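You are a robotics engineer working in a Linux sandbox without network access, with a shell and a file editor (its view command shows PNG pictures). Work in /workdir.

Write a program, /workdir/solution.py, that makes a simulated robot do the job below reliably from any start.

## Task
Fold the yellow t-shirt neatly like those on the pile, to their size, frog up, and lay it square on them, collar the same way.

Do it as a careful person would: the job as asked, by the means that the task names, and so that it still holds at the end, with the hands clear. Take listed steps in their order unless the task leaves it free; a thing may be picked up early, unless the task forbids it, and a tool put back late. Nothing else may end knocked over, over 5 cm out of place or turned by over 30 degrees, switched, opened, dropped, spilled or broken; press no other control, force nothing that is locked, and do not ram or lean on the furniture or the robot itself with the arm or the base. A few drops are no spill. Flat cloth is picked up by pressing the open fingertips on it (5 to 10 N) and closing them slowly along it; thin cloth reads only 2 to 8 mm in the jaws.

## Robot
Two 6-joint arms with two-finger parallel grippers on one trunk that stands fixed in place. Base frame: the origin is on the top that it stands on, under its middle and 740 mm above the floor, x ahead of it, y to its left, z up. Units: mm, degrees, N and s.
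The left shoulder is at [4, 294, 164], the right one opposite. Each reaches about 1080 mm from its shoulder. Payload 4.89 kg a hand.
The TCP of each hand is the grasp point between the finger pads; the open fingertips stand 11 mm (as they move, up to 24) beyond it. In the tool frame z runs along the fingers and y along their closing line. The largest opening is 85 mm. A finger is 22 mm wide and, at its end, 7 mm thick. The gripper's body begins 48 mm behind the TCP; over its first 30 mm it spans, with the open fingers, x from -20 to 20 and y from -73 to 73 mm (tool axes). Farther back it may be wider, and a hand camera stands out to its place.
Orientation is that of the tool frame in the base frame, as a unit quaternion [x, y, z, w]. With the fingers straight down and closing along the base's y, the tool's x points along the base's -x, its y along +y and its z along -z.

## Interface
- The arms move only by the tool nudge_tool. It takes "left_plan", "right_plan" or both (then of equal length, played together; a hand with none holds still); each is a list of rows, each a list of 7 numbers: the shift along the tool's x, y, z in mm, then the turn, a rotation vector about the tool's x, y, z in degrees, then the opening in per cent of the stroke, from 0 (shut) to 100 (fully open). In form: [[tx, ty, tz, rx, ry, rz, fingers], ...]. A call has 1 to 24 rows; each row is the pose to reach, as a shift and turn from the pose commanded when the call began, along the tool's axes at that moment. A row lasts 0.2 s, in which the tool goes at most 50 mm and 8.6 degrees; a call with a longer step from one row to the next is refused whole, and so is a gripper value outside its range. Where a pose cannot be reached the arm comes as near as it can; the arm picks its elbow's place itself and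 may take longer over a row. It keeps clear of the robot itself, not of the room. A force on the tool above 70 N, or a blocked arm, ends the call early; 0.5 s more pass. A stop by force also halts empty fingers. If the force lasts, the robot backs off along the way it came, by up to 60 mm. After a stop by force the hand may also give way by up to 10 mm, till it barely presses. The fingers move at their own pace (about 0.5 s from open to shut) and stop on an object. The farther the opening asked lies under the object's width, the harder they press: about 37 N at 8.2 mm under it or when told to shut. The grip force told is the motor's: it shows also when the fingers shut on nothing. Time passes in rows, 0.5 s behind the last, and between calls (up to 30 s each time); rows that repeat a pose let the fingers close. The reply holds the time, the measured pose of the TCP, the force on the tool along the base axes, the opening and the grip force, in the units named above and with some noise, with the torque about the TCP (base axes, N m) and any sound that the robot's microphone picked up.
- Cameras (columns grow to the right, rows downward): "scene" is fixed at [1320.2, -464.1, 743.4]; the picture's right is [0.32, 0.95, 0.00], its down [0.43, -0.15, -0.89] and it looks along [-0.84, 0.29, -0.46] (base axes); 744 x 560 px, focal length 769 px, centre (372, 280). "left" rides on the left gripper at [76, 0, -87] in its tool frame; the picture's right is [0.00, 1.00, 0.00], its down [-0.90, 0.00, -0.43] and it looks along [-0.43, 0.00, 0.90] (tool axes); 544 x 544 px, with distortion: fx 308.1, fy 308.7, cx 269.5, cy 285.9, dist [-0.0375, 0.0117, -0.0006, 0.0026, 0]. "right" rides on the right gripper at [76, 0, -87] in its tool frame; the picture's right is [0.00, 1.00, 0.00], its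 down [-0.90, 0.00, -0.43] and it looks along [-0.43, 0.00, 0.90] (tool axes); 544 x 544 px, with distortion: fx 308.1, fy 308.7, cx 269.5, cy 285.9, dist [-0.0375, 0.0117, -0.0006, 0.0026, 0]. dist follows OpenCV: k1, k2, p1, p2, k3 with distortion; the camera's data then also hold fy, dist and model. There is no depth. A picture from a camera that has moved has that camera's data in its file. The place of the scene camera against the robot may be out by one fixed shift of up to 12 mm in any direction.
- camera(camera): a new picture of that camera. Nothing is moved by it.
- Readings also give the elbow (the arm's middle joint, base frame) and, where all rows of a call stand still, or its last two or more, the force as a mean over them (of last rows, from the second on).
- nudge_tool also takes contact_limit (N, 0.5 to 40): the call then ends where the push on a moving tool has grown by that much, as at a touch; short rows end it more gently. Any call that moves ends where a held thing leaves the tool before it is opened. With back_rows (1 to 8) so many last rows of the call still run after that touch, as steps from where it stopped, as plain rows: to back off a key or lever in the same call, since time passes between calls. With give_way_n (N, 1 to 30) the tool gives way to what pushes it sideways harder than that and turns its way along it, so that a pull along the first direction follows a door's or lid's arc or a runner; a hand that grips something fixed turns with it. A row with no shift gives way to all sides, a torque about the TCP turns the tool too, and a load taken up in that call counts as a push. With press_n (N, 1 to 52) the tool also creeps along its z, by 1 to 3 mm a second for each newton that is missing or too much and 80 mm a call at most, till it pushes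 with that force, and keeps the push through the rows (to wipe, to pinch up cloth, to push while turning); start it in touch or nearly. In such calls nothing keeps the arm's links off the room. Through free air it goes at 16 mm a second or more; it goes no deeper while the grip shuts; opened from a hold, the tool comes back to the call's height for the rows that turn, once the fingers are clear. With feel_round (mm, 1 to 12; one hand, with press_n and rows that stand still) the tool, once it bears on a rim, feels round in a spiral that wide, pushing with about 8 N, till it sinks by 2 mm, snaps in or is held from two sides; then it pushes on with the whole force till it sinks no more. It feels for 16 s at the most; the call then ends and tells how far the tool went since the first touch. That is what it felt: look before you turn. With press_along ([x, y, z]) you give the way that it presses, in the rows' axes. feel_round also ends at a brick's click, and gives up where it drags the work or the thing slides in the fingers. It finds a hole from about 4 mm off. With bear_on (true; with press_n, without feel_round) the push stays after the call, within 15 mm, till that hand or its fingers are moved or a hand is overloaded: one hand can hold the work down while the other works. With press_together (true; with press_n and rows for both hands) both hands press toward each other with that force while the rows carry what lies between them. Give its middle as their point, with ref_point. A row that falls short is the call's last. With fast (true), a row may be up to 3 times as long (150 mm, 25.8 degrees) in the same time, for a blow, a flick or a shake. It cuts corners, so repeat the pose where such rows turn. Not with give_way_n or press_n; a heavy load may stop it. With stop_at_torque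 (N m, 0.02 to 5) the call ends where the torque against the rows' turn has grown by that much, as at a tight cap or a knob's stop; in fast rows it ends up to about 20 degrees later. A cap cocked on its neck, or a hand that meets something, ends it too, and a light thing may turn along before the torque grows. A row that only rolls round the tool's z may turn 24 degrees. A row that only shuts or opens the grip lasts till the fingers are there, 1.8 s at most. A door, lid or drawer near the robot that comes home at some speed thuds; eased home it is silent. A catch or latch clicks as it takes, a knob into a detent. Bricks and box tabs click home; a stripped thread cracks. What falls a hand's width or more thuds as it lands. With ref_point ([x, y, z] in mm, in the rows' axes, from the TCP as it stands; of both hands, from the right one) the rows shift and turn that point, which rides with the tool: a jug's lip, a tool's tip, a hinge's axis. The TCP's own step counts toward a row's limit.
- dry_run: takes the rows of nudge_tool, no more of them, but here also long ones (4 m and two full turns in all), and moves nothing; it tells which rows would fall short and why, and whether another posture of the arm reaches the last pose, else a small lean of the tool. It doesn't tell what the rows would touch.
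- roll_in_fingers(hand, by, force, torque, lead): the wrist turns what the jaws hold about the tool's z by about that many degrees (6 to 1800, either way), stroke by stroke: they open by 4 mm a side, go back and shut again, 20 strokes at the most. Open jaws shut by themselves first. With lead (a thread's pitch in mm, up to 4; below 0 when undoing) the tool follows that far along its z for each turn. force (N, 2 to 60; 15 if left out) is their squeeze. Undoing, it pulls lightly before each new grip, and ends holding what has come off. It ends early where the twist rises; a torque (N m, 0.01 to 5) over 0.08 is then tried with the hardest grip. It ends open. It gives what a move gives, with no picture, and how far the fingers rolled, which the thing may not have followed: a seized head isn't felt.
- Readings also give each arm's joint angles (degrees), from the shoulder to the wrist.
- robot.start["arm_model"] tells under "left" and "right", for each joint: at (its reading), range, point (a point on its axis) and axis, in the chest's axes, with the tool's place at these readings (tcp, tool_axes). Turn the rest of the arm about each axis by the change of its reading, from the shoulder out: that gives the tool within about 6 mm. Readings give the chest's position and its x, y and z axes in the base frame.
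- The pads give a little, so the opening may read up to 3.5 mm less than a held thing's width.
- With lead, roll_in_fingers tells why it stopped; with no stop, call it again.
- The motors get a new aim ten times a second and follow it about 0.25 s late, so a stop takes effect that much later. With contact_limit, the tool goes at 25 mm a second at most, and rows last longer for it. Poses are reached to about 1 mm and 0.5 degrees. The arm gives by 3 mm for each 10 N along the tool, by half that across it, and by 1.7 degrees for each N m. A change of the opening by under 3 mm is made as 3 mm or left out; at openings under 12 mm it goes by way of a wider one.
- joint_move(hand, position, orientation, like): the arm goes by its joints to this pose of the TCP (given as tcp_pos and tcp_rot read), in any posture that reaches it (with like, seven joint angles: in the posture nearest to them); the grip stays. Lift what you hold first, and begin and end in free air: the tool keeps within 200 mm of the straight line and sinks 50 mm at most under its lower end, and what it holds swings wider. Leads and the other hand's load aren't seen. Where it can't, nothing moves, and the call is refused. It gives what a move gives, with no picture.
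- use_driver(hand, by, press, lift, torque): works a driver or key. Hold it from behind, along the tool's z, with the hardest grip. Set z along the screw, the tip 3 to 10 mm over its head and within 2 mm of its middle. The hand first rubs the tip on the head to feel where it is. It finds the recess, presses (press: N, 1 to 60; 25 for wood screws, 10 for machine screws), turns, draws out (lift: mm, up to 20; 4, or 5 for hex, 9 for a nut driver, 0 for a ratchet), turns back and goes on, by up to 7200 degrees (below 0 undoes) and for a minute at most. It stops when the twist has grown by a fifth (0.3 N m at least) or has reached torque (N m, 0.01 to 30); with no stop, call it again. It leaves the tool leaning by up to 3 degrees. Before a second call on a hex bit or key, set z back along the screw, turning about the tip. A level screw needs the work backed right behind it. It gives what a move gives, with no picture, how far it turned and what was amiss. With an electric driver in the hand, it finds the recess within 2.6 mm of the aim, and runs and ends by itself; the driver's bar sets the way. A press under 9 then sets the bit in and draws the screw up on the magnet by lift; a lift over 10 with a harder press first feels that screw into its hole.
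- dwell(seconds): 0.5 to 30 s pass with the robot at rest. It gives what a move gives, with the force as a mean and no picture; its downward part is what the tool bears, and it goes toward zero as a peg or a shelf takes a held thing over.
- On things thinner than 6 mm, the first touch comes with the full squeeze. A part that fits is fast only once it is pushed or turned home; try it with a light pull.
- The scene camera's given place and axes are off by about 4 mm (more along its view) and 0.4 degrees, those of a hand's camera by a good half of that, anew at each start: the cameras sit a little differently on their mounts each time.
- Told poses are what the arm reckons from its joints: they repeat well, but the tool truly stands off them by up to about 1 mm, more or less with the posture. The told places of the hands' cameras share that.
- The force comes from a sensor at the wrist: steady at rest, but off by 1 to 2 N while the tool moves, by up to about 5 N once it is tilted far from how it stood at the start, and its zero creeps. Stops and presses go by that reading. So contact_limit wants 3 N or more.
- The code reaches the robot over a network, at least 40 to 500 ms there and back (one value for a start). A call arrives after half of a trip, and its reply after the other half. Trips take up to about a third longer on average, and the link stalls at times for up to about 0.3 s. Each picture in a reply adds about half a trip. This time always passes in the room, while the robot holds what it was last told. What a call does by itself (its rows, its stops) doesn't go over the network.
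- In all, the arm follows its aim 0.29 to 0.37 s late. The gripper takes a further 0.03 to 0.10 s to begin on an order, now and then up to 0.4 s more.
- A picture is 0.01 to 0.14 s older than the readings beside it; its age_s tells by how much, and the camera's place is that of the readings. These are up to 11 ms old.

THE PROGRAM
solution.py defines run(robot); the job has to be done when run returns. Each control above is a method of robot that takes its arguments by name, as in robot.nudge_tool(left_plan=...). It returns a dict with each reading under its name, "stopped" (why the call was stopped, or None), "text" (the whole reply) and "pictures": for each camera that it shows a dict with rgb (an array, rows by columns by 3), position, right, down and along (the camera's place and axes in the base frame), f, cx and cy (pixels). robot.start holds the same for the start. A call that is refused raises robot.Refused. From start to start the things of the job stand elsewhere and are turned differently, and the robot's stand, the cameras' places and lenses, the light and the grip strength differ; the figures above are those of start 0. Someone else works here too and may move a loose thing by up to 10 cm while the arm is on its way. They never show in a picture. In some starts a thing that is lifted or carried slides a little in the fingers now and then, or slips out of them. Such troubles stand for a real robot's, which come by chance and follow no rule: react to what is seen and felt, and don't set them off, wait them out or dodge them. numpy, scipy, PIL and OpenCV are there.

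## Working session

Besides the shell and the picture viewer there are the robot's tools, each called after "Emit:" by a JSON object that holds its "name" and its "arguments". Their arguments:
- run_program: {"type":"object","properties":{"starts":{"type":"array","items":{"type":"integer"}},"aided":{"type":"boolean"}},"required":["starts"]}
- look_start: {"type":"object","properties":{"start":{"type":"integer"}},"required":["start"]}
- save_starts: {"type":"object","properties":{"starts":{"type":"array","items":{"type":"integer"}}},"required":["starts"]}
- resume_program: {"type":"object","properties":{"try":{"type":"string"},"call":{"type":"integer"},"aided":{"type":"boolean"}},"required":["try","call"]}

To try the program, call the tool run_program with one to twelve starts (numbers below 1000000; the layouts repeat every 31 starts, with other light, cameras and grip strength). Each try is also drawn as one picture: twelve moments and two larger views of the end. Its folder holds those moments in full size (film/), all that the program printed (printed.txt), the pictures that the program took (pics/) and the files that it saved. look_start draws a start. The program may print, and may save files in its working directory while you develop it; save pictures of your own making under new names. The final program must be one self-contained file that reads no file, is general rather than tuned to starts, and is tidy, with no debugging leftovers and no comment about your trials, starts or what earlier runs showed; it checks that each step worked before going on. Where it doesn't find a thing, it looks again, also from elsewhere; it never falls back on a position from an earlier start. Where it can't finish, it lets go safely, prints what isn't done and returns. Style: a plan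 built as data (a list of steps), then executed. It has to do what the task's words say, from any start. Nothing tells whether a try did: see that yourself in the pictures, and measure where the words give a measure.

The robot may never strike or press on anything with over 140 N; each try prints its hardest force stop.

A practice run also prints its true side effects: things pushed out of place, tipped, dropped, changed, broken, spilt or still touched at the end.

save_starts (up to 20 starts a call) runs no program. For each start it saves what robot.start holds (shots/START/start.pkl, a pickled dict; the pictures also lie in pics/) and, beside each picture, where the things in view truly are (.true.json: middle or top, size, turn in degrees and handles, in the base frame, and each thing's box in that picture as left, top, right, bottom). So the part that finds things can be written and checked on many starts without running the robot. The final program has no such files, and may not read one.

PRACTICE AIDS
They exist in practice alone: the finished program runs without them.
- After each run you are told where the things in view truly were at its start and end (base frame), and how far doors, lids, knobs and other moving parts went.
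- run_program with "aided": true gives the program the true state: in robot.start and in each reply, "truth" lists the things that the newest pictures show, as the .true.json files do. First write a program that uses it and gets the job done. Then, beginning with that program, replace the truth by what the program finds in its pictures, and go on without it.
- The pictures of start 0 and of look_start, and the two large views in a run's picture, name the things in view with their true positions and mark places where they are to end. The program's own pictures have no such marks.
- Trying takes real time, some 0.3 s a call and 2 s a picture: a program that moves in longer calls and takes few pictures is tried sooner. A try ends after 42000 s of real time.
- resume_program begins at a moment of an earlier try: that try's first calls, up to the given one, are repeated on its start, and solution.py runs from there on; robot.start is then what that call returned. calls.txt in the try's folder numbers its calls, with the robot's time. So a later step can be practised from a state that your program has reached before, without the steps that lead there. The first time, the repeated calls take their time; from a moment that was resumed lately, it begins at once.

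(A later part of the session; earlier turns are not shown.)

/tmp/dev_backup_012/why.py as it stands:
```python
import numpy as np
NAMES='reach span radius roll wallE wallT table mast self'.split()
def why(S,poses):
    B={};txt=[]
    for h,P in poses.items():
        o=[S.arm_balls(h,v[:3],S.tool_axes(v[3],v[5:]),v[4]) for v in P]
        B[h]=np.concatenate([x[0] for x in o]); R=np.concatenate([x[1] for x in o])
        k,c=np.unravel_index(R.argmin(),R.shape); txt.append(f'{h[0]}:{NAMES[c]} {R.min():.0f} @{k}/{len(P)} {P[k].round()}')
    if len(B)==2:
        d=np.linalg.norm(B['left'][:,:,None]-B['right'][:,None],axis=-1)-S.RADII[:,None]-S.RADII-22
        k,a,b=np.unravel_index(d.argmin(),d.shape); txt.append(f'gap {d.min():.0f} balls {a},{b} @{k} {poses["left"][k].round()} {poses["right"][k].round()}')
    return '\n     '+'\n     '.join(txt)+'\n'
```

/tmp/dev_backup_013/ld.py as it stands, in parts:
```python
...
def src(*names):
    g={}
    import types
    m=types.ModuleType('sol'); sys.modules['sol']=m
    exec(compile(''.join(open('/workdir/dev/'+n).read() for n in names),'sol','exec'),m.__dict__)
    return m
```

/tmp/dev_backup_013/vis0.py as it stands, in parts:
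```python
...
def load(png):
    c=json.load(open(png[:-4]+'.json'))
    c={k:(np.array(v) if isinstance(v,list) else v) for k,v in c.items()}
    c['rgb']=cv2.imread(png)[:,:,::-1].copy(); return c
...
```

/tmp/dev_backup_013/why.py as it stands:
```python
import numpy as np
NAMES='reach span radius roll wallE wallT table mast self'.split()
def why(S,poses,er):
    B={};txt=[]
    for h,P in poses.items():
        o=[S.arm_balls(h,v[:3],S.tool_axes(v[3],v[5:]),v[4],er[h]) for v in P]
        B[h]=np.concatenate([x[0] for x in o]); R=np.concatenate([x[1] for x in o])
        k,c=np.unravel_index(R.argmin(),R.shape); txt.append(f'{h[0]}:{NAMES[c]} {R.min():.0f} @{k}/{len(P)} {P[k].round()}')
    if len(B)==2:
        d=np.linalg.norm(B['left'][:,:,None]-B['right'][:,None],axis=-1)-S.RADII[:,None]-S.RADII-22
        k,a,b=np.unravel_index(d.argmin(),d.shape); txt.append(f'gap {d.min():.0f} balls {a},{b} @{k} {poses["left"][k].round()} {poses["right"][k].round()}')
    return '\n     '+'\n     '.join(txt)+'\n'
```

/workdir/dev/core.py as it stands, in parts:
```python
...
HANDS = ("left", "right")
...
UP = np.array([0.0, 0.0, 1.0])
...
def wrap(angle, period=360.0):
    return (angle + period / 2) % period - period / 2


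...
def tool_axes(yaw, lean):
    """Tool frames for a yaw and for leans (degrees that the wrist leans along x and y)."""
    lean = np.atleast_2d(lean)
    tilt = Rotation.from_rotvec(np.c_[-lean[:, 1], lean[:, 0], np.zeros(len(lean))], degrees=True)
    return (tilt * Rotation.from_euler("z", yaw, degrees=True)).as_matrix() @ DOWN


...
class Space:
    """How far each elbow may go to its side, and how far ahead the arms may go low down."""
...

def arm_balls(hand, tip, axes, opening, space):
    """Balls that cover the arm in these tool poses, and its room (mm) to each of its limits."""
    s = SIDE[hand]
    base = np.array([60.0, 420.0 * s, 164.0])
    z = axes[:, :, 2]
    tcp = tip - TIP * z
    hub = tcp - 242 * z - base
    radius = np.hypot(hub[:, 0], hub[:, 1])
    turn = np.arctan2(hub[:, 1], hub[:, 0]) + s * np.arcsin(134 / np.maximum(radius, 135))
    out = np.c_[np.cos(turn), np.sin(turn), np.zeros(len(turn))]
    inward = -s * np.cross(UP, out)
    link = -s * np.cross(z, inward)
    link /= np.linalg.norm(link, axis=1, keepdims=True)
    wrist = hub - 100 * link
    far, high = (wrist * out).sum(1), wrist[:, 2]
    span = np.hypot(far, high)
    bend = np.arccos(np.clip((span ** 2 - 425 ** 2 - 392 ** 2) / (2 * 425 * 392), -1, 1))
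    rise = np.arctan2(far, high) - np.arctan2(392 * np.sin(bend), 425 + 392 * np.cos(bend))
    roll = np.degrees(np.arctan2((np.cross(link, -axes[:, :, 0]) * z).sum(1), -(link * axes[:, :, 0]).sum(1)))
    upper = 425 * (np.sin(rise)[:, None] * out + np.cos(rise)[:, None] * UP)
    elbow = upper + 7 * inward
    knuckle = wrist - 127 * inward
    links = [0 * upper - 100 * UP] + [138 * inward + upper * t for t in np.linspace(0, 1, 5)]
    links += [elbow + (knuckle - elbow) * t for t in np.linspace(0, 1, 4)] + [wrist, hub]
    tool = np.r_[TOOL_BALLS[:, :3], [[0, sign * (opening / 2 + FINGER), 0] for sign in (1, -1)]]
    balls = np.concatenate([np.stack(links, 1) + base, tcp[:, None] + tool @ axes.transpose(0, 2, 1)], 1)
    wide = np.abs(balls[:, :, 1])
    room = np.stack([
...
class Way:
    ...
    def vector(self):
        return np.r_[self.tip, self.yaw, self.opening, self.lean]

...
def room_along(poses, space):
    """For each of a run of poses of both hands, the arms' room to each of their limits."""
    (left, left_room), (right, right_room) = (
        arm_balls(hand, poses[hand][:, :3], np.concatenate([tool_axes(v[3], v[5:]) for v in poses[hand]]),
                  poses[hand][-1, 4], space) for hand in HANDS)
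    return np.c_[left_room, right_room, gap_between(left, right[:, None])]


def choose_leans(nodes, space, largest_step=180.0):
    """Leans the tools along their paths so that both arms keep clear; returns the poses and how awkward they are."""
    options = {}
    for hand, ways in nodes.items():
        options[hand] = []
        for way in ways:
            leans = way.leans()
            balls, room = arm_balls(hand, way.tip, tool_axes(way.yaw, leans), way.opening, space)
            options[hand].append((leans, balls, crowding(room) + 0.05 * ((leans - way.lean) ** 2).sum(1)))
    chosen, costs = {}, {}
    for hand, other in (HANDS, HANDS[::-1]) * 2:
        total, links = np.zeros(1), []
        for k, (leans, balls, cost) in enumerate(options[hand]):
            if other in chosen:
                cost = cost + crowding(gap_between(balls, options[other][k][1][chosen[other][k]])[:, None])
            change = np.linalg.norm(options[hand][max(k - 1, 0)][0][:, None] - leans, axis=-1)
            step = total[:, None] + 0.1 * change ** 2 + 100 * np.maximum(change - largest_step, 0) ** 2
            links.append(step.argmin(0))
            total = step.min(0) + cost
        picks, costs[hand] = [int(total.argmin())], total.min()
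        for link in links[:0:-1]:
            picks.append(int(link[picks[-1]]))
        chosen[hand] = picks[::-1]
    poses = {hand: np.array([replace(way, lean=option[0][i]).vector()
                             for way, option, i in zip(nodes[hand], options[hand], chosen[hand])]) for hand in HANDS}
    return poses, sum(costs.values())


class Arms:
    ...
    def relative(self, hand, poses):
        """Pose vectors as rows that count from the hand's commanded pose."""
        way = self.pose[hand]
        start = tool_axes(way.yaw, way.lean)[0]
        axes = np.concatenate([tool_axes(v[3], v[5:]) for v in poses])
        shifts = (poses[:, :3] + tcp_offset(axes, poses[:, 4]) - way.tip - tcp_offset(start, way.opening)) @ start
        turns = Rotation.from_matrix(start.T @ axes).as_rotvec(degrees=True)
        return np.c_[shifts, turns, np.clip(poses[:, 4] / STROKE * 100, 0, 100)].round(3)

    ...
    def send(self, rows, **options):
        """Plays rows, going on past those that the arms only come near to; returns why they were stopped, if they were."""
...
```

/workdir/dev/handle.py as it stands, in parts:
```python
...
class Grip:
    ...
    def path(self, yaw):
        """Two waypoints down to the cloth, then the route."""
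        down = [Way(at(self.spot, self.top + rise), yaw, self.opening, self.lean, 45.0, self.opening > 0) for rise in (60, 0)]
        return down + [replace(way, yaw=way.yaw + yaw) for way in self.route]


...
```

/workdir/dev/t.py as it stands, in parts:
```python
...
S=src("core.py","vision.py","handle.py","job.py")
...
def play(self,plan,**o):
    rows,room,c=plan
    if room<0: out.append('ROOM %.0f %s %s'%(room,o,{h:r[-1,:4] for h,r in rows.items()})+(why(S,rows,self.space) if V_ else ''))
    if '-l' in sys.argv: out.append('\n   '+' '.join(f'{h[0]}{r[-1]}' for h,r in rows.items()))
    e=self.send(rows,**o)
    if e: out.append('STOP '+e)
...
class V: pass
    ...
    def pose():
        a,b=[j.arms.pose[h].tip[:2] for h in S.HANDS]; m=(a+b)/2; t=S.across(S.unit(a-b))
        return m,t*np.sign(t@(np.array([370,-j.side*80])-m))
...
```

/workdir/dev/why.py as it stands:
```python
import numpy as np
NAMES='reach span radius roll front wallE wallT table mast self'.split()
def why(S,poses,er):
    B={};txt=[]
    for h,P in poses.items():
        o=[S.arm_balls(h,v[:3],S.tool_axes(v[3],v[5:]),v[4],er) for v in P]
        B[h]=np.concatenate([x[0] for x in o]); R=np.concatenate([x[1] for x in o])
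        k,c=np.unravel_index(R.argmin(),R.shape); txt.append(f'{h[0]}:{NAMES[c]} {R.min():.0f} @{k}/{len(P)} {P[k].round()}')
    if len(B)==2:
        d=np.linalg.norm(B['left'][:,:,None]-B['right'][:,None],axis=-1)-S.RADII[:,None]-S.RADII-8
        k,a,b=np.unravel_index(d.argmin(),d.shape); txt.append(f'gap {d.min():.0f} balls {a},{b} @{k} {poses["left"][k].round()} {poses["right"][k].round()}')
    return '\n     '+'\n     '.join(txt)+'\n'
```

```bash
cd /workdir/dev; (python3 t.py > /tmp/a.txt 2>&1 &) ; python3 t.py -u -late -top > /tmp/b.txt 2>&1; sleep 20; cut -c1-420 /tmp/a.txt; echo; cut -c1-420 /tmp/b.txt
```

```text
0 [307 285 214] 643 t=150 | one r10 | ends r8 | hem r15 ->0 | SIDES [420. -10.] 0 r9 |  r15 | half r10 | pile r10 | smooth r16 r16 | off r10 | 
1 [ 163 -189    1] 700 t=180 | one r9 | ends r9 | top r10 ->-90 | hem r13 ->175 | SIDES [410.  50.] 175 r9 |  r9 | half r8 | pile r-3 r1 ROOM -0 {} {'left': array([ 252., -122.,  122.,  -89.]), 'right': array([ 254., -253.,  122.,   91.])} | smooth r7 r9 r16 | off r7 | 
3 [342. 301. 160.] 643 t=160 | one r10 | ends r11 | top r10 ->-0 | hem r12 ->-0 | SIDES [415. -30.] -0 r9 |  r9 | half r10 | pile r11 | smooth r10 r10 | off r9 | 
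4 [309. 293. 162.] 643 t=148 | one r10 | ends r11 | hem r11 ->0 | SIDES [410.   0.] 0 r9 |  r15 | half r10 | pile r4 | smooth r10 r10 | off r10 | 
5 [372. 277. 175.] 600 t=161 | one r10 | ends r9 | top r11 ->-10 | hem r9 ->-10 | SIDES [375. -29.] -10 r10 |  r15 | half r11 | pile r13 | smooth r14 r14 | off r10 | 
6 [284 313 202] 643 t=153 | one r10 | ends r12 | hem r11 ->-0 | SIDES [410.  -0.] -0 r9 |  r9 | half r10 | pile r4 | smooth r7 r7 | off r10 | 
7 [212. 213. 155.] 545 t=177 | one r10 | ends r10 | top r9 ->-5 | hem r10 ->-5 | SIDES [320. -90.] -5 r9 |  r3 | half r4 | pile r4 | smooth r8 r8 | off r10 | 
8 [374. 317. 198.] 643 t=145 | one r10 | ends r11 | hem r9 ->-0 | SIDES [410. -20.] -0 r9 |  r9 | half r10 | pile r9 | smooth r12 r12 | off r10 | 
9 [462. 187. 180.] 643 t=173 | one r10 | ends r14 | top r11 ->-10 | hem r10 ->-10 | SIDES [ 415. -160.] -10 r11 |  r9 ROOM -29 {} {'left': array([ 210., -254.,    5.,  170.]), 'right': array([ 465., -387.,    5.,  -10.])} ROOM -24 {} {'right': array([ 491., -150.,  541.,    0.]), 'left': array([491., 270., 396.,   0.])} | half r11 | pile r17 | smooth r14 r14 | off r10 | 
10 [424. 325. 199.] 643 t=147 | one r10 | ends r10 | hem r13 ->-0 | SIDES [420. -20.] -0 r9 |  r9 | half r10 | pile r9 | smooth r13 r13 | off r9 | 
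11 [403. 326. 196.] 643 t=163 | one r10 | ends r10 | top r10 ->0 | hem r10 ->-0 | SIDES [410. -21.] -0 r9 |  r9 | half r10 | pile r8 | smooth r13 r13 | off r10 | 
12 [ 313. -224.   24.] 700 t=170 | one r10 | ends r13 | hem r9 ->-85 | hem r11 ->170 | SIDES [390. 110.] 170 r18 |  r15 | half r7 | pile r5 | smooth r12 r12 | off r10 | 
13 [428. 215. 212.] 643 t=163 | one r10 | ends r10 | top r13 ->-5 | hem r15 ->-5 | SIDES [ 420. -100.] -5 r12 |  r9 | half r11 | pile r10 | smooth r12 r12 | off r10 | 
14 [403. 187. 174.] 643 t=144 | one r10 | ends r11 | hem r15 ->-10 | SIDES [ 410. -121.] -10 r11 |  r11 | half r14 | pile r10 | smooth r14 r14 | off r10 | 
15 [ 285. -206.   27.] 700 t=174 | one r10 | ends r13 | top r11 ->-90 | hem r9 ->170 | SIDES [385. 139.] 170 r10 |  r14 | half r8 | pile r9 | smooth r12 r12 | off r10 | 
16 [ 216. -214.  -23.] 700 t=172 | one r10 | ends r10 | hem r8 ->-90 | hem r10 ->-175 | SIDES [435.  40.] -175 r9 |  r9 | half r11 | pile r1 ROOM -3 {} {'left': array([ 318., -186.,  122., -113.]), 'right': array([ 268., -308.,  122.,   67.])} | smooth r10 r10 | off r10 | 
18 [415. 320. 193.] 643 t=147 | one r10 | ends r11 | hem r14 ->0 | SIDES [410. -30.] 0 r9 |  r15 | half r10 | pile r11 | smooth r13 r13 | off r10 | 
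19 [380. 233. 160.] 643 t=161 | one r10 | ends r13 | top r13 ->0 | hem r13 ->0 | SIDES [410. -90.] 0 r14 |  r9 | half r10 | pile r13 | smooth r13 r13 | off r10 | 
20 [268. 255. 196.] 545 t=157 | one r10 | ends r9 | hem r10 ->-5 | SIDES [320. -50.] -5 r9 |  r4 | half r11 | pile r6 ROOM -12 {} {'left': array([170., 296., 122., -74.]), 'right': array([206., 169., 122., 106.])} | smooth r7 r7 | off r10 | 
21 [ 286 -324  -31] 700 t=176 | one r10 | ends r11 | top r9 ->-90 | hem r9 ->-180 | SIDES [415.  39.] -180 r9 |  r9 | half r10 | pile r-1 ROOM -7 {} {'left': array([ 391., -310.,  122., -121.]), 'right': array([ 324., -424.,  122.,   59.])} | smooth r-1 r51 r10 | off r10 ROOM -1 {} {'left': array([410., 260.,  80., -90.]), 'right': array([ 400., -420.,  260.,    0.])} | 
22 [ 323 -313  -31] 700 t=173 | one r10 | ends r11 | hem r11 ->-90 | hem r10 ->-180 | SIDES [420.  70.] -180 r9 |  r15 | half r12 | pile r9 | smooth r-1 r51 r13 | off r10 | 
23 [294. 189. 184.] 643 t=165 | one r10 | ends r14 | top r10 ->0 | hem r17 ->0 | SIDES [425. -89.] 0 r9 |  r9 | half r10 | pile r11 | smooth r14 r14 | off r10 | 
24 [ 254 -268    8] 700 t=174 | one r10 | ends r12 | hem r8 ->-90 | hem r9 ->-170 | SIDES [435.  20.] -170 r21 |  r15 | half r11 | pile r-0 ROOM -0 {} {'left': array([ 327., -191.,  122.,  -82.]), 'right': array([ 347., -322.,  122.,   98.])} | smooth r14 r14 | off r9 | 
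25 [398. 250. 175.] 643 t=158 | one r10 | ends r11 | top r10 ->-5 | hem r9 ->-5 | SIDES [420. -60.] -5 r9 |  r9 | half r11 | pile r12 | smooth r14 r14 | off r8 | 
26 [330. 169. 203.] 545 t=150 | one r10 | ends r19 | hem r9 ->-10 | SIDES [ 320. -130.] -10 r10 |  r-23 r7 ROOM -2 {} {'left': array([419., -85.,  85., -10.]), 'right': array([ 400., -420.,  260.,    0.])} | half r5 ROOM -6 {} {'left': array([149., -27.,   8.,  80.]), 'right': array([ 126., -168.,    8.,   80.])} | pile r12 | smooth r9 r9 | off r10 | 
27 [417. 209. 167.] 700 t=159 | one r10 | ends r17 | top r9 ->-5 | hem r15 ->-5 | SIDES [ 430. -111.] -5 r13 |  r9 | half r11 | pile r10 | smooth r13 r13 | off r10 | 
28 [435. 227. 163.] 700 t=144 | one r10 | ends r12 | hem r14 ->-5 | SIDES [445. -90.] -5 r9 |  r9 | half r11 | pile r12 | smooth r13 r13 | off r10 | 
29 [ 281. -239.   -3.] 700 t=173 | one r10 | ends r8 | top r8 ROOM -30 {} {'left': array([607., -58.,  80., -44.]), 'right': array([ 191.,  -22.,   80., -146.])} ->-95 ROOM -28 {} {'left': array([491., 150., 541.,   0.]), 'right': array([ 352., -270.,  396.,    0.])} | hem r12 ->175 | SIDES [410. 120.] 175 r10 |  r9 | half r9 | pile r7 | smooth r14 r14 | off r10 | 

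0 [307 285 214] 643 t=184 | one r10 | ends r8 | hem r15 ->0 | top r13 ->0 | hem r11 ->-0 | SIDES [420. -11.] -0 r9 |  r9 | half r10 | pile r10 | smooth r16 r16 | off r10 | 
1 [ 163 -189    1] 700 t=218 | one r9 | ends r9 | hem r10 ->-90 | hem r13 ->175 | top r15 ->-90 | hem r13 ->175 | SIDES [410.  50.] 175 r9 |  r9 | half r8 | pile r-3 r1 ROOM -0 {} {'left': array([ 252., -122.,  122.,  -89.]), 'right': array([ 254., -253.,  122.,   91.])} | smooth r7 r9 r16 | off r7 | 
3 [342. 301. 160.] 643 t=184 | one r10 | ends r11 | hem r13 ->-0 | top r11 ->90 | hem r12 ->-0 | SIDES [415. -30.] -0 r9 |  r9 | half r10 | pile r11 | smooth r10 r10 | off r9 | 
4 [309. 293. 162.] 643 t=181 | one r10 | ends r11 | hem r11 ->0 | top r9 ->0 | hem r12 ->-0 | SIDES [410.  -1.] -0 r9 |  r9 | half r10 | pile r4 | smooth r10 r10 | off r10 | 
5 [372. 277. 175.] 600 t=185 | one r10 | ends r9 | hem r9 ->-10 | top r10 ->90 | hem r9 ->-10 | SIDES [375. -30.] -10 r10 |  r15 | half r11 | pile r12 | smooth r14 r14 | off r10 | 
6 [284 313 202] 643 t=185 | one r10 | ends r12 | hem r11 ->-0 | top r9 ->0 | hem r12 ->0 | SIDES [410.   0.] 0 r9 |  r15 | half r10 | pile r4 | smooth r7 r7 | off r10 | 
7 [212. 213. 155.] 545 t=201 | one r10 | ends r10 | hem r10 ->-5 | top r10 ->90 | hem r10 ->-5 | SIDES [320. -90.] -5 r9 |  r3 | half r3 | pile r4 | smooth r8 r8 | off r10 | 
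8 [374. 317. 198.] 643 t=178 | one r10 | ends r11 | hem r9 ->-0 | top r10 ->-0 | hem r9 ->0 | SIDES [410. -19.] 0 r9 |  r9 | half r10 | pile r9 | smooth r12 r12 | off r10 | 
9 [462. 187. 180.] 643 t=197 | one r10 | ends r14 | hem r11 ->-10 | top r13 ->90 | hem r11 ->-10 | SIDES [ 415. -160.] -10 r12 |  r10 ROOM -28 {} {'left': array([ 211., -254.,    5.,  170.]), 'right': array([ 465., -386.,    5.,  -10.])} ROOM -24 {} {'right': array([ 491., -150.,  541.,    0.]), 'left': array([491., 270., 396.,   0.])} | half r11 | pile r9 | smooth r14 r14 | off r10 | 
10 [424. 325. 199.] 643 t=180 | one r10 | ends r10 | hem r13 ->-0 | top r12 ->-0 | hem r9 ->0 | SIDES [420. -19.] 0 r9 |  r9 | half r10 | pile r9 | smooth r13 r13 | off r9 | 
11 [403. 326. 196.] 643 t=188 | one r10 | ends r10 | hem r9 ->0 | top r13 ->90 | hem r9 ->0 | SIDES [410. -19.] 0 r9 |  r9 | half r10 | pile r8 | smooth r13 r13 | off r10 | 
12 [ 313. -224.   24.] 700 t=185 | one r10 | ends r13 | hem r9 ->-85 | top r10 ->170 | hem r18 ->170 | SIDES [390. 110.] 170 r18 |  r15 | half r7 | pile r5 | smooth r12 r12 | off r10 | 
13 [428. 215. 212.] 643 t=188 | one r10 | ends r10 | hem r11 ->-5 | top r16 ->90 | hem r15 ->-5 | SIDES [ 420. -100.] -5 r12 |  r9 | half r11 | pile r11 | smooth r12 r12 | off r10 | 
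14 [403. 187. 174.] 643 t=177 | one r10 | ends r11 | hem r15 ->-10 | top r19 ->-10 | hem r10 ->-10 | SIDES [ 410. -119.] -10 r12 |  r12 | half r10 | pile r10 | smooth r14 r14 | off r10 | 
15 [ 285. -206.   27.] 700 t=213 | one r10 | ends r13 | hem r11 ->-90 | hem r12 ->170 | top r10 ->-90 | hem r11 ->170 | SIDES [385. 139.] 170 r10 |  r14 | half r8 | pile r9 | smooth r12 r12 | off r10 | 
16 [ 216. -214.  -23.] 700 t=190 | one r10 | ends r10 | hem r8 ->-90 | top r12 ->-175 | hem r11 ->-175 | SIDES [435.  40.] -175 r9 |  r9 | half r11 | pile r1 | smooth r10 r10 | off r10 | 
18 [415. 320. 193.] 643 t=180 | one r10 | ends r11 | hem r14 ->0 | top r13 ->0 | hem r10 ->-0 | SIDES [410. -31.] -0 r9 |  r9 | half r10 | pile r11 | smooth r13 r13 | off r10 | 
19 [380. 233. 160.] 643 t=184 | one r10 | ends r13 | hem r14 ->-0 | top r9 ->90 | hem r13 ->-0 | SIDES [410. -91.] -0 r12 |  r9 | half r10 | pile r13 | smooth r13 r13 | off r10 | 
20 [268. 255. 196.] 545 t=192 | one r10 | ends r9 | hem r10 ->-5 | top r9 ->-5 | hem r11 ->-5 | SIDES [320. -50.] -5 r9 |  r4 | half r11 | pile r6 ROOM -12 {} {'left': array([170., 296., 122., -74.]), 'right': array([206., 169., 122., 106.])} | smooth r7 r7 | off r10 | 
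21 [ 286 -324  -31] 700 t=215 | one r10 | ends r11 | hem r12 ->-90 | hem r9 ->-180 | top r12 ->-90 | hem r9 ->-180 | SIDES [415.  39.] -180 r9 |  r9 | half r10 | pile r-1 ROOM -7 {} {'left': array([ 391., -310.,  122., -121.]), 'right': array([ 324., -424.,  122.,   59.])} | smooth r-1 r51 r10 | off r10 ROOM -1 {} {'left': array([410., 260.,  80., -90.]), 'right': array([ 400., -420.,  260.,    0.])} | 
22 [ 323 -313  -31] 700 t=189 | one r10 | ends r11 | hem r11 ->-90 | top r10 ->180 | hem r10 ->-180 | SIDES [420.  69.] -180 r9 |  r9 | half r12 | pile r9 | smooth r-1 r51 r13 | off r10 | 
23 [294. 189. 184.] 643 t=187 | one r10 | ends r14 | hem r18 ->0 | top r7 ->95 | hem r14 ->-0 | SIDES [425. -91.] -0 r9 |  r9 | half r10 | pile r11 | smooth r14 r14 | off r10 | 
24 [ 254 -268    8] 700 t=191 | one r10 | ends r12 | hem r8 ->-90 | top r11 ->-170 | hem r9 ->-170 | SIDES [435.  21.] -170 r21 |  r15 | half r10 | pile r-0 ROOM -0 {} {'left': array([ 327., -191.,  122.,  -82.]), 'right': array([ 345., -322.,  122.,   98.])} | smooth r14 r14 | off r9 | 
25 [398. 250. 175.] 643 t=182 | one r10 | ends r11 | hem r9 ->-5 | top r11 ->85 | hem r10 ->-5 | SIDES [420. -60.] -5 r9 |  r9 | half r11 | pile r12 | smooth r14 r14 | off r8 | 
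26 [330. 169. 203.] 545 t=187 | one r10 | ends r19 | hem r9 ->-10 | top r16 ->-10 | hem r8 ->-10 | SIDES [ 320. -129.] -10 r10 |  r-22 r6 ROOM -3 {} {'left': array([419., -83.,  85., -10.]), 'right': array([ 400., -420.,  260.,    0.])} | half r-2 | pile r12 | smooth r9 r9 | off r10 | 
27 [417. 209. 167.] 700 t=184 | one r10 | ends r17 | hem r15 ->-5 | top r11 ->90 | hem r14 ->-5 | SIDES [ 430. -110.] -5 r15 |  r9 | half r11 | pile r9 | smooth r13 r13 | off r10 | 
28 [435. 227. 163.] 700 t=178 | one r10 | ends r12 | hem r14 ->-5 | top r18 ->-5 | hem r14 ->-5 | SIDES [445. -91.] -5 r9 |  r9 | half r11 | pile r13 | smooth r13 r13 | off r10 | 
29 [ 281. -239.   -3.] 700 t=210 | one r10 | ends r8 | hem r10 ->-95 | hem r11 ->175 | top r11 ->-95 | hem r10 ->175 | SIDES [410. 120.] 175 r9 |  r9 | half r10 | pile r6 | smooth r14 r14 | off r10 | 
```

```bash
cd /workdir/dev; cat > /tmp/q.py <<'E'
import sys; sys.path.insert(0,'/workdir/dev')
txt=open('/workdir/dev/t.py').read()
txt=txt.replace("    e=self.send(rows,**o)","""    if room<-8:
        R=S.room_along(rows,self.space); print('from',self.pose['left'].vector(),self.pose['right'].vector())
        for k in range(len(R)): print(k,rows['left'][k],rows['right'][k],R[k].min().round(),R[k].argmin())
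    e=self.send(rows,**o)""")
exec(txt)
E
(python3 /tmp/q.py -v 9 > /tmp/a.txt &); python3 /tmp/q.py -v 29; sleep 3; cat /tmp/a.txt
```

```text
from [586. 244.   7.  51.   0.   0.   0.] [ 586. -184.    7.  -51.    0.    0.    0.]
0 [586. 242.  41.  51.   0.   0.   0.] [ 586. -182.   41.  -51.    0.    0.    0.] 95.0 15
1 [586. 241.  76.  51.   0.   0.   0.] [ 586. -181.   76.  -51.    0.    0.    0.] 92.0 15
2 [586. 239. 110.  51.   0.   0.   0.] [ 586. -179.  110.  -51.    0.    0.    0.] 89.0 15
3 [597. 254. 136.  45.   0.   0.   0.] [ 557. -154.  136.  -57.    0.    0.    0.] 89.0 15
4 [607. 268. 161.  40.   0.   0.   0.] [ 528. -129.  161.  -62.    0.    0.    0.] 87.0 15
5 [618. 283. 187.  34.   0.   0.   0.] [ 499. -104.  187.  -68.    0.    0.    0.] 84.0 15
6 [629. 298. 212.  28.   0.   0.   0.] [470. -80. 212. -74.   0.   0.   0.] 81.0 15
7 [640. 312. 238.  22.   0.   0.   0.] [440. -55. 238. -79.   0.   0.   0.] 77.0 15
8 [644. 317. 259.  17.   0.   0.   0.] [420. -25. 259. -84.   0.   0.   0.] 81.0 15
9 [649. 321. 279.  12.   0.   0.   0.] [399.   6. 279. -90.   0.   0.   0.] 78.0 4
10 [654. 326. 300.   7.   0.   0.   0.] [378.  36. 300. -95.   0.   0.   0.] 75.0 4
11 [658. 330. 320.   3.   0.   0.   0.] [359.  64. 320. -99.   0.   3.   0.] 76.0 13
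12 [662. 334. 338.  -2.   0.   0.   0.] [ 340.   91.  338. -104.    0.    8.    0.] 58.0 13
13 [667. 339. 357.  -6.   0.   0.   0.] [ 321.  118.  357. -108.    0.   13.    0.] 41.0 13
14 [671. 343. 376. -11.   0.   0.   0.] [ 303.  145.  376. -113.    0.   18.    0.] 26.0 13
15 [668. 342. 376. -14.   0.   0.   0.] [ 295.  168.  376. -116.    0.   23.   -3.] 20.0 13
16 [665. 342. 376. -17.   0.   0.   0.] [ 287.  191.  376. -119.    0.   29.   -5.] 14.0 13
17 [662. 342. 376. -21.   0.   0.   0.] [ 280.  214.  376. -123.    0.   34.   -8.] 9.0 13
18 [660. 342. 376. -24.   0.  -1.   0.] [ 273.  234.  376. -125.    0.   32.   -9.] -8.0 13
19 [657. 342. 376. -26.   0.  -3.   0.] [ 267.  252.  376. -128.    0.   26.   -9.] -30.0 13
20 [655. 342. 376. -29.   0.  -6.   0.] [ 261.  270.  376. -131.    0.   19.   -9.] -21.0 13
21 [653. 341. 376. -31.   0.  -8.   0.] [ 255.  289.  376. -133.    0.   13.   -9.] -1.0 13
22 [650. 341. 376. -35.   0.  -9.   0.] [ 247.  312.  376. -137.    0.   10.  -10.] 17.0 13
23 [646. 341. 376. -39.   0.  -9.   0.] [ 236.  345.  376. -141.    0.   14.  -14.] 23.0 20
24 [642. 341. 376. -44.   0.  -9.   0.] [ 225.  377.  376. -146.    0.   18.  -18.] 24.0 10
25 [640. 318. 353. -44.   0.  -4.   0.] [ 224.  355.  353. -146.    0.   22.  -14.] 21.0 20
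26 [638. 296. 331. -44.   0.   0.   0.] [ 222.  332.  331. -146.    0.   27.   -9.] 20.0 20
27 [635. 267. 302. -44.   0.   0.   0.] [ 219.  304.  302. -146.    0.   23.   -9.] 23.0 20
28 [633. 239. 274. -44.   0.   0.   0.] [ 217.  275.  274. -146.    0.   18.   -9.] 25.0 20
29 [630. 210. 245. -44.   0.   0.   0.] [ 214.  247.  245. -146.    0.   14.   -9.] 27.0 20
30 [628. 182. 216. -44.   0.   0.   0.] [ 212.  218.  216. -146.    0.    9.   -9.] 24.0 20
31 [625. 153. 188. -44.   0.   0.   0.] [ 209.  190.  188. -146.    0.    5.   -9.] 27.0 20
32 [623. 125. 159. -44.   0.   0.   0.] [ 207.  161.  159. -146.    0.    0.   -9.] 30.0 20
33 [620.  96. 131. -44.   0.   0.   0.] [ 204.  133.  131. -146.    0.    0.   -5.] 30.0 20
34 [618.  68. 102. -44.   0.   0.   0.] [ 202.  104.  102. -146.    0.    0.   -1.] 30.0 20
35 [615.  37.  71. -44.   0.   0.   0.] [ 199.   74.   71. -146.    0.    0.    0.] 39.0 13
36 [612.   6.  40. -44.   0.   0.   0.] [ 196.   43.   40. -146.    0.    0.    0.] 34.0 13
37 [610. -21.  23. -44.   0.   0.   0.] [ 194.   15.   23. -146.    0.    0.    0.] 29.0 13
38 [608. -49.   5. -44.   0.   0.   0.] [ 191.  -12.    5. -146.    0.    0.    0.] 24.0 13
39 [608. -49.   5. -44.  26.   0.   0.] [ 191.  -12.    5. -146.   26.    0.    0.] 24.0 13
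40 [607. -58.  25. -44.  26.   0.   0.] [ 191.  -22.   25. -146.   26.    0.    0.] 21.0 13
41 [607. -58.  52. -44.  26.   0.   0.] [ 191.  -22.   52. -146.   26.    0.    0.] 21.0 13
42 [607. -58.  80. -44.  26.   0.   0.] [ 191.  -22.   80. -146.   26.    0.    0.] 21.0 13
from [607. -58.  80. -44.  26.   0.   0.] [ 191.  -22.   80. -146.   26.    0.    0.]
0 [598. -42.  91. -42.  26.   0.   0.] [ 202.  -35.   91. -139.   26.    3.    0.] -11.0 13
1 [590. -25. 101. -40.  26.   0.   0.] [ 214.  -48.  101. -132.   26.    5.    0.] -28.0 13
2 [581.  -8. 112. -38.  26.   0.   0.] [ 225.  -61.  112. -125.   26.    8.    0.] 5.0 13
3 [572.   9. 123. -36.  26.   0.   0.] [ 237.  -74.  123. -118.   26.    9.    0.] 28.0 15
4 [563.  27. 134. -33.  26.   0.   0.] [ 249.  -88.  134. -110.   26.    9.    0.] 23.0 15
5 [554.  45. 145. -31.  26.   0.   0.] [ 261. -101.  145. -103.   26.    9.    0.] 21.0 15
6 [545.  62. 156. -29.  26.   0.   0.] [ 274. -115.  156.  -95.   26.    9.    0.] 20.0 15
7 [536.  80. 168. -27.  26.   0.   0.] [ 286. -129.  168.  -88.   26.    9.    0.] 20.0 15
8 [527.  98. 179. -24.  26.   0.   0.] [ 298. -142.  179.  -80.   26.    9.    0.] 22.0 15
9 [518. 116. 190. -22.  26.   0.   0.] [ 310. -156.  190.  -73.   26.    9.    0.] 25.0 15
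10 [510. 132. 201. -20.  26.   0.   0.] [ 322. -169.  201.  -66.   26.    6.    0.] 23.0 15
11 [501. 149. 211. -18.  26.   0.   0.] [ 333. -182.  211.  -59.   26.    4.    0.] 23.0 15
12 [493. 166. 222. -16.  26.   0.   0.] [ 345. -195.  222.  -52.   26.    1.    0.] 24.0 15
13 [484. 183. 233. -14.  26.   0.   0.] [ 357. -208.  233.  -45.   26.    0.    0.] 29.0 15
14 [475. 201. 244. -11.  26.   0.   0.] [ 369. -222.  244.  -37.   26.    0.    0.] 36.0 15
15 [466. 219. 255.  -9.  26.   0.   0.] [ 381. -235.  255.  -30.   26.    0.    0.] 43.0 15
16 [457. 237. 266.  -7.  26.   0.   0.] [ 393. -249.  266.  -22.   26.    0.    0.] 50.0 15
17 [448. 254. 278.  -5.  26.   0.   0.] [ 406. -263.  278.  -15.   26.    0.    0.] 56.0 15
18 [439. 272. 289.  -2.  26.   0.   0.] [ 418. -276.  289.   -7.   26.    0.    0.] 61.0 15
19 [430. 290. 300.   0.  26.   0.   0.] [ 430. -290.  300.    0.   26.    0.    0.] 62.0 15
20 [439. 270. 334.   0.  34.   2.   0.] [ 419. -287.  314.    0.   34.    2.    0.] 64.0 15
21 [448. 250. 369.   0.  43.   3.   0.] [ 408. -284.  327.    0.   43.    3.    0.] 64.0 15
22 [456. 230. 403.   0.  51.   5.   0.] [ 397. -281.  341.    0.   51.    5.    0.] 63.0 15
23 [465. 210. 437.   0.  60.   7.   0.] [ 386. -279.  355.    0.   60.    7.    0.] 62.0 15
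24 [474. 190. 472.   0.  68.   9.   0.] [ 374. -276.  368.    0.   68.    9.    0.] 61.0 15
25 [483. 170. 506.   0.  77.  10.   0.] [ 363. -273.  382.    0.   77.   10.    0.] 57.0 0
26 [491. 150. 541.   0.  85.  12.   0.] [ 352. -270.  396.    0.   85.   12.    0.] 13.0 0
29 [ 281. -239.   -3.] 700 t=173 | one r10 | ends r8 | top r8 ROOM -30 {} {'left': array([607., -58.,  80., -44.]), 'right': array([ 191.,  -22.,   80., -146.])}
     l:table 65 @38/43 [608. -49.   5. -44.   0.   0.   0.]
     r:roll -30 @19/43 [ 267.  252.  376. -128.    0.   26.   -9.]
     gap 20 balls 4,18 @26 [638. 296. 331. -44.   0.   0.   0.] [ 222.  332.  331. -146.    0.   27.   -9.]
 ->-95 ROOM -28 {} {'left': array([491., 150., 541.,   0.]), 'right': array([ 352., -270.,  396.,    0.])}
     l:reach 13 @26/27 [491. 150. 541.   0.  85.  12.   0.]
     r:roll -28 @1/27 [ 214.  -48.  101. -132.   26.    5.    0.]
     gap 126 balls 5,19 @0 [598. -42.  91. -42.  26.   0.   0.] [ 202.  -35.   91. -139.   26.    3.    0.]
 | hem r12 ->175 | SIDES [410. 120.] 175 r10 |  r9 | half r9 | pile r7 | smooth r14 r14 | off r10 | 
from [491. 270. 396.   0.  85.  12.   0.] [ 491. -150.  541.    0.   85.   12.    0.]
0 [479. 248. 381.   7.  83.  11.  -0.] [ 491. -150.  541.    0.   85.   12.    0.] 13.0 10
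1 [467. 225. 367.  15.  80.  11.  -0.] [ 491. -150.  541.    0.   85.   12.    0.] 13.0 10
2 [455. 203. 353.  22.  78.  10.  -1.] [ 491. -150.  541.    0.   85.   12.    0.] 13.0 10
3 [443. 180. 339.  29.  76.  10.  -1.] [ 491. -150.  541.    0.   85.   12.    0.] 13.0 10
4 [431. 158. 325.  36.  74.   9.  -1.] [ 491. -150.  541.    0.   85.   12.    0.] 13.0 10
5 [419. 135. 311.  44.  71.   9.  -1.] [ 491. -150.  541.    0.   85.   12.    0.] 13.0 10
6 [407. 113. 297.  51.  69.   8.  -1.] [ 491. -150.  541.    0.   85.   12.    0.] 13.0 10
7 [395.  90. 282.  58.  67.   8.  -2.] [ 491. -150.  541.    0.   85.   12.    0.] 13.0 10
8 [383.  68. 268.  65.  65.   7.  -2.] [ 491. -150.  541.    0.   85.   12.    0.] 13.0 10
9 [371.  46. 254.  73.  62.   6.  -2.] [ 491. -150.  541.    0.   85.   12.    0.] 13.0 10
10 [359.  23. 240.  80.  60.   6.  -2.] [ 491. -150.  541.    0.   85.   12.    0.] 13.0 10
11 [347.   1. 226.  87.  58.   5.  -3.] [ 491. -150.  541.    0.   85.   12.    0.] 13.0 10
12 [335. -22. 212.  95.  56.   5.  -3.] [ 491. -150.  541.    0.   85.   12.    0.] 13.0 10
13 [323. -44. 198. 102.  53.   4.  -3.] [ 491. -150.  541.    0.   85.   12.    0.] 13.0 10
14 [311. -67. 183. 109.  51.   4.  -3.] [ 491. -150.  541.    0.   85.   12.    0.] 13.0 10
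15 [302. -84. 172. 115.  49.   5.  -5.] [ 491. -150.  541.    0.   85.   12.    0.] 9.0 3
16 [296. -95. 165. 118.  48.  10. -10.] [ 491. -150.  541.    0.   85.   12.    0.] -4.0 3
17 [ 290. -106.  159.  122.   47.   10.  -14.] [ 491. -150.  541.    0.   85.   12.    0.] -22.0 3
18 [ 285. -116.  152.  125.   46.    6.  -19.] [ 491. -150.  541.    0.   85.   12.    0.] -29.0 3
19 [ 278. -129.  144.  129.   45.    2.  -22.] [ 491. -150.  541.    0.   85.   12.    0.] -5.0 3
20 [ 267. -149.  131.  136.   43.    2.  -20.] [ 491. -150.  541.    0.   85.   12.    0.] 12.0 20
21 [ 259. -163.  123.  140.   41.    1.  -15.] [ 491. -150.  541.    0.   85.   12.    0.] 13.0 10
22 [ 252. -177.  114.  145.   40.    1.   -9.] [ 491. -150.  541.    0.   85.   12.    0.] 13.0 10
23 [ 244. -192.  104.  150.   38.    1.   -4.] [ 491. -150.  541.    0.   85.   11.    0.] 17.0 10
24 [ 234. -210.   93.  156.   37.    0.   -5.] [ 491. -150.  541.    0.   85.    3.    0.] 41.0 10
25 [ 223. -232.   79.  163.   34.   -0.   -5.] [ 491. -150.  541.    0.   85.    3.    0.] 37.0 20
26 [ 210. -254.   65.  170.   32.   -1.   -5.] [ 491. -150.  541.    0.   85.    3.    0.] 17.0 20
27 [ 210. -254.   65.  170.   32.   -1.   -5.] [ 489. -167.  506.   -1.   81.    5.   -0.] 25.0 20
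28 [ 210. -254.   65.  170.   32.   -1.   -5.] [ 488. -180.  481.   -1.   78.   10.   -1.] 18.0 20
29 [ 210. -254.   65.  170.   32.   -1.   -5.] [ 486. -200.  441.   -2.   74.    9.   -1.] 17.0 20
30 [ 210. -254.   65.  170.   32.   -1.   -5.] [ 484. -218.  404.   -3.   70.    8.    0.] 14.0 20
31 [ 210. -254.   65.  170.   32.   -1.   -5.] [ 482. -229.  383.   -3.   67.    8.    7.] 20.0 20
32 [ 210. -254.   65.  170.   32.   -1.   -5.] [ 480. -248.  344.   -4.   63.    7.    7.] 15.0 20
33 [ 210. -254.   65.  170.   32.   -1.   -5.] [ 478. -268.  303.   -5.   59.    6.    7.] 9.0 20
34 [ 210. -254.   65.  170.   32.   -1.   -5.] [ 477. -279.  282.   -5.   56.    5.   13.] 15.0 20
35 [ 210. -254.   65.  170.   32.   -1.   -5.] [ 475. -296.  246.   -6.   52.    4.   15.] 12.0 20
36 [ 210. -254.   65.  170.   32.   -1.   -5.] [ 473. -312.  214.   -7.   49.    3.   18.] 12.0 20
37 [ 210. -254.   65.  170.   32.   -1.   -5.] [ 472. -325.  189.   -7.   46.    2.   23.] 15.0 20
38 [ 210. -254.   65.  170.   32.    3.   -5.] [ 470. -340.  160.   -8.   43.    2.   19.] 13.0 20
39 [ 210. -254.   65.  170.   32.    9.   -5.] [ 469. -349.  141.   -8.   40.    2.   13.] 13.0 20
40 [ 210. -254.   65.  170.   32.   14.   -5.] [ 468. -357.  126.   -9.   39.    7.    7.] 13.0 20
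41 [ 210. -254.   65.  170.   32.   17.   -5.] [ 467. -370.   99.   -9.   36.    9.    4.] 11.0 20
42 [ 210. -254.   65.  170.   32.   22.   -7.] [ 466. -380.   80.  -10.   34.   11.   -1.] 10.0 20
43 [ 210. -254.   65.  170.   32.   29.  -10.] [ 465. -387.   65.  -10.   32.   14.   -8.] 12.0 20
44 [ 210. -254.   39.  170.   32.   26.   -5.] [ 465. -387.   39.  -10.   32.    8.   -5.] 10.0 20
45 [ 210. -254.    5.  170.   32.   24.   -9.] [ 465. -387.    5.  -10.   32.    9.   -7.] 9.0 20
from [ 233. -129.   79.  170.   26.    6.   34.] [ 513. -115.   85.  -10.   26.    6.   34.]
0 [ 233. -129.   79.  170.   26.    6.   34.] [ 511. -119.  126.   -9.   31.    7.   31.] 65.0 20
1 [ 233. -129.   79.  170.   26.    6.   34.] [ 509. -122.  168.   -8.   37.    7.   28.] 88.0 20
2 [ 233. -129.   79.  170.   26.    6.   34.] [ 507. -125.  209.   -7.   42.    8.   25.] 89.0 3
3 [ 233. -129.   79.  170.   26.    6.   34.] [ 505. -128.  251.   -6.   47.    8.   22.] 89.0 3
4 [ 233. -129.   79.  170.   26.    6.   34.] [ 503. -131.  292.   -5.   53.    9.   19.] 89.0 3
5 [ 233. -129.   79.  170.   26.    6.   34.] [ 501. -134.  334.   -5.   58.    9.   16.] 89.0 3
6 [ 233. -129.   79.  170.   26.    6.   34.] [ 499. -137.  375.   -4.   64.   10.   12.] 89.0 3
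7 [ 233. -129.   79.  170.   26.    6.   34.] [ 497. -141.  416.   -3.   69.   10.    9.] 89.0 3
8 [ 233. -129.   79.  170.   26.    6.   34.] [ 495. -144.  458.   -2.   74.   11.    6.] 69.0 10
9 [ 233. -129.   79.  170.   26.    2.   34.] [ 493. -147.  499.   -1.   80.   11.    3.] 42.0 10
10 [ 233. -129.   79.  170.   26.   -3.   34.] [ 491. -150.  541.    0.   85.   12.    0.] 13.0 10
11 [ 242. -114.   91.  164.   28.   -5.   33.] [ 491. -150.  541.    0.   85.   12.    0.] 13.0 10
12 [252. -99. 103. 157.  30.  -7.  32.] [ 491. -150.  541.    0.   85.   12.    0.] 13.0 10
13 [262. -84. 115. 151.  33.  -9.  30.] [ 491. -150.  541.    0.   85.   12.    0.] 13.0 10
14 [271. -69. 126. 145.  35. -11.  29.] [ 491. -150.  541.    0.   85.   12.    0.] 4.0 3
15 [281. -54. 138. 138.  37.  -8.  28.] [ 491. -150.  541.    0.   85.   12.    0.] -24.0 3
16 [291. -39. 150. 132.  39.  -5.  27.] [ 491. -150.  541.    0.   85.   12.    0.] -19.0 3
17 [300. -25. 162. 126.  41.  -3.  25.] [ 491. -150.  541.    0.   85.   12.    0.] 11.0 3
18 [310. -10. 174. 119.  44.  -0.  24.] [ 491. -150.  541.    0.   85.   12.    0.] 13.0 10
19 [320.   5. 185. 113.  46.   2.  23.] [ 491. -150.  541.    0.   85.   12.    0.] 13.0 10
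20 [329.  20. 197. 106.  48.   5.  21.] [ 491. -150.  541.    0.   85.   12.    0.] 13.0 10
21 [339.  35. 209. 100.  50.   7.  20.] [ 491. -150.  541.    0.   85.   12.    0.] 13.0 10
22 [349.  51. 222.  93.  53.   9.  19.] [ 491. -150.  541.    0.   85.   12.    0.] 13.0 10
23 [360.  68. 235.  86.  55.   9.  17.] [ 491. -150.  541.    0.   85.   12.    0.] 13.0 10
24 [371.  85. 249.  79.  58.   9.  16.] [ 491. -150.  541.    0.   85.   12.    0.] 13.0 10
25 [382. 102. 262.  72.  60.   9.  14.] [ 491. -150.  541.    0.   85.   12.    0.] 13.0 10
26 [393. 118. 275.  65.  63.  10.  13.] [ 491. -150.  541.    0.   85.   12.    0.] 13.0 10
27 [404. 135. 289.  57.  65.  10.  12.] [ 491. -150.  541.    0.   85.   12.    0.] 13.0 10
28 [415. 152. 302.  50.  68.  10.  10.] [ 491. -150.  541.    0.   85.   12.    0.] 13.0 10
29 [426. 169. 315.  43.  70.  10.   9.] [ 491. -150.  541.    0.   85.   12.    0.] 13.0 10
30 [437. 186. 329.  36.  73.  11.   7.] [ 491. -150.  541.    0.   85.   12.    0.] 13.0 10
31 [448. 203. 342.  29.  75.  11.   6.] [ 491. -150.  541.    0.   85.   12.    0.] 13.0 10
32 [459. 219. 356.  22.  78.  11.   4.] [ 491. -150.  541.    0.   85.   12.    0.] 13.0 10
33 [469. 236. 369.  14.  80.  11.   3.] [ 491. -150.  541.    0.   85.   12.    0.] 13.0 10
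34 [480. 253. 382.   7.  83.  12.   1.] [ 491. -150.  541.    0.   85.   12.    0.] 13.0 10
35 [491. 270. 396.   0.  85.  12.   0.] [ 491. -150.  541.    0.   85.   12.    0.] 13.0 10
9 [462. 187. 180.] 643 t=173 | one r10 | ends r14 | top r11 ->-10 | hem r10 ->-10 | SIDES [ 415. -160.] -10 r11 |  r9 ROOM -29 {} {'left': array([ 210., -254.,    5.,  170.]), 'right': array([ 465., -387.,    5.,  -10.])}
     l:roll -29 @18/46 [ 285. -116.  152.  125.   46.    6.  -19.]
     r:reach 13 @0/46 [ 491. -150.  541.    0.   85.   12.    0.]
     gap 9 balls 18,1 @33 [ 210. -254.   65.  170.   32.   -1.   -5.] [ 478. -268.  303.   -5.   59.    6.    7.]
 ROOM -24 {} {'right': array([ 491., -150.,  541.,    0.]), 'left': array([491., 270., 396.,   0.])}
     r:reach 13 @10/36 [ 491. -150.  541.    0.   85.   12.    0.]
     l:roll -24 @15/36 [281. -54. 138. 138.  37.  -8.  28.]
     gap 65 balls 17,17 @0 [ 233. -129.   79.  170.   26.    6.   34.] [ 511. -119.  126.   -9.   31.    7.   31.]
 | half r11 | pile r17 | smooth r14 r14 | off r10 | 
```

```bash
cd /workdir/dev; cat > /tmp/q2.py <<'E'
import sys; sys.path.insert(0,'/workdir/dev')
from fake import *
np.set_printoptions(precision=0,suppress=True,linewidth=250)
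st=pickle.load(open('/workdir/shots/0/start.pkl','rb'))
for h in ('left','right'): print([ (j['at'],j['range']) for j in st['arm_model'][h]['joints']] if 'joints' in st['arm_model'][h] else st['arm_model'][h])
S=src("core.py")
sp=S.Space(dict(left=620,right=550),788)
for h,tip in (('left',[601,35,266]),('left',[250,-150,100]),('right',[599,-434,266]),('right',[250,250,100])):
    print(h,tip,[(y,round(168-S.arm_balls(h,np.array(tip,float),S.tool_axes(y,(0,0)),0,sp)[1][0,3]/3)) for y in range(-180,181,30)])
E
python3 /tmp/q2.py
```

```text
{'at': [23.77, 21.97, 0.0, 71.77, 93.76, 89.99, 23.76], 'range': [[-170.0, 170.0], [-95.0, 112.0], [0.0, 0.0], [2.0, 164.0], [-66.0, 273.0], [-170.0, 170.0], [-175.0, 175.0]], 'point': [[60.0, 420.0, 0.0], [4.4, 293.7, 0.0], [4.4, 293.7, 0.0], [202.7, 349.5, 394.2], [560.7, 191.8, 368.6], [509.5, 75.6, 368.6], [601.0, 35.2, 268.6]], 'axis': [[0.0, 0.0, -1.0], [0.4031, 0.9152, 0.0], [0.0, 0.0, 0.0], [0.4031, 0.9152, 0.0], [-0.4031, -0.9152, 0.0], [0.9152, -0.4031, 0.0003], [-0.0002, 0.0003, 1.0]], 'slides': [False, False, False, False, False, False, False], 'tcp': [601.1, 35.2, 126.6], 'tool_axes': [[-1.0, 0.0003, -0.0002], [0.0003, 1.0, -0.0003], [0.0002, -0.0003, -1.0]]}
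{'at': [-15.87, 4.61, 0.0, 93.45, 98.04, 90.04, -15.95], 'range': [[-170.0, 170.0], [-95.0, 112.0], [0.0, 0.0], [2.0, 164.0], [-66.0, 273.0], [-170.0, 170.0], [-175.0, 175.0]], 'point': [[60.0, -420.0, 0.0], [97.7, -287.3, 0.0], [97.7, -287.3, 0.0], [94.8, -422.6, 423.7], [468.1, -528.7, 368.7], [502.8, -406.6, 368.7], [599.0, -434.0, 268.7]], 'axis': [[0.0, 0.0, 1.0], [0.2734, 0.9619, 0.0], [0.0, 0.0, 0.0], [0.2734, 0.9619, 0.0], [-0.2734, -0.9619, 0.0], [-0.9619, 0.2734, 0.0004], [-0.0005, -0.0005, -1.0]], 'slides': [False, False, False, False, False, False, False], 'tcp': [598.9, -434.0, 126.6], 'tool_axes': [[-1.0, -0.0015, 0.0005], [-0.0015, 1.0, -0.0005], [-0.0005, -0.0005, -1.0]]}
left [601, 35, 266] [(-180, 156), (-150, 126), (-120, 96), (-90, 66), (-60, 36), (-30, 6), (0, 24), (30, 54), (60, 84), (90, 114), (120, 144), (150, 174), (180, 156)]
left [250, -150, 100] [(-180, 121), (-150, 91), (-120, 61), (-90, 31), (-60, 1), (-30, 29), (0, 59), (30, 89), (60, 119), (90, 149), (120, 179), (150, 151), (180, 121)]
right [599, -434, 266] [(-180, 164), (-150, 134), (-120, 104), (-90, 74), (-60, 44), (-30, 14), (0, 16), (30, 46), (60, 76), (90, 106), (120, 136), (150, 166), (180, 164)]
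right [250, 250, 100] [(-180, 117), (-150, 147), (-120, 177), (-90, 153), (-60, 123), (-30, 93), (0, 63), (30, 33), (60, 3), (90, 27), (120, 57), (150, 87), (180, 117)]
```

```bash
cd /workdir/dev; python3 - <<'E'
s=open('core.py').read()
s=s.replace('''(tilt * Rotation.from_euler("z", yaw, degrees=True))''','''(tilt * Rotation.from_rotvec(np.multiply.outer(yaw, UP), degrees=True))''')
s=s.replace('''"""Tool frames for a yaw and for leans''','''"""Tool frames for yaws and leans''')
s=s.replace("def arm_balls(hand, tip, axes, opening, space):","def arm_balls(hand, tip, yaw, lean, opening, space):")
s=s.replace("""    z = axes[:, :, 2]
    tcp = tip""","""    axes = tool_axes(yaw, lean)
    z = axes[:, :, 2]
    tcp = tip""")
s=s.replace("""    upper = 425""","""    upright_roll = np.degrees(turn) - yaw
    roll = upright_roll + wrap(roll - upright_roll)
    upper = 425""")
s=s.replace("""        arm_balls(hand, poses[hand][:, :3], np.concatenate([tool_axes(v[3], v[5:]) for v in poses[hand]]),
                  poses[hand][-1, 4], space) for hand in HANDS)""","""        arm_balls(hand, poses[hand][:, :3], poses[hand][:, 3], poses[hand][:, 5:], poses[hand][-1, 4], space) for hand in HANDS)""")
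s=s.replace("arm_balls(hand, way.tip, tool_axes(way.yaw, leans), way.opening, space)","arm_balls(hand, way.tip, way.yaw, leans, way.opening, space)")
s=s.replace("axes = np.concatenate([tool_axes(v[3], v[5:]) for v in poses])","axes = tool_axes(poses[:, 3], poses[:, 5:])")
open('core.py','w').write(s)
s=open('why.py').read()
s=s.replace("S.tool_axes(v[3],v[5:])","v[3],v[5:]")
open('why.py','w').write(s)
E
sed -i 's/S.tool_axes(y,(0,0))/y,(0,0)/' /tmp/q2.py; python3 /tmp/q2.py | tail -4
```

```text
left [601, 35, 266] [(-180, 156), (-150, 126), (-120, 96), (-90, 66), (-60, 36), (-30, 6), (0, 24), (30, 54), (60, 84), (90, 114), (120, 144), (150, 174), (180, 204)]
left [250, -150, 100] [(-180, 121), (-150, 91), (-120, 61), (-90, 31), (-60, 1), (-30, 29), (0, 59), (30, 89), (60, 119), (90, 149), (120, 179), (150, 209), (180, 239)]
right [599, -434, 266] [(-180, 164), (-150, 134), (-120, 104), (-90, 74), (-60, 44), (-30, 14), (0, 16), (30, 46), (60, 76), (90, 106), (120, 136), (150, 166), (180, 196)]
right [250, 250, 100] [(-180, 243), (-150, 213), (-120, 183), (-90, 153), (-60, 123), (-30, 93), (0, 63), (30, 33), (60, 3), (90, 27), (120, 57), (150, 87), (180, 117)]
```

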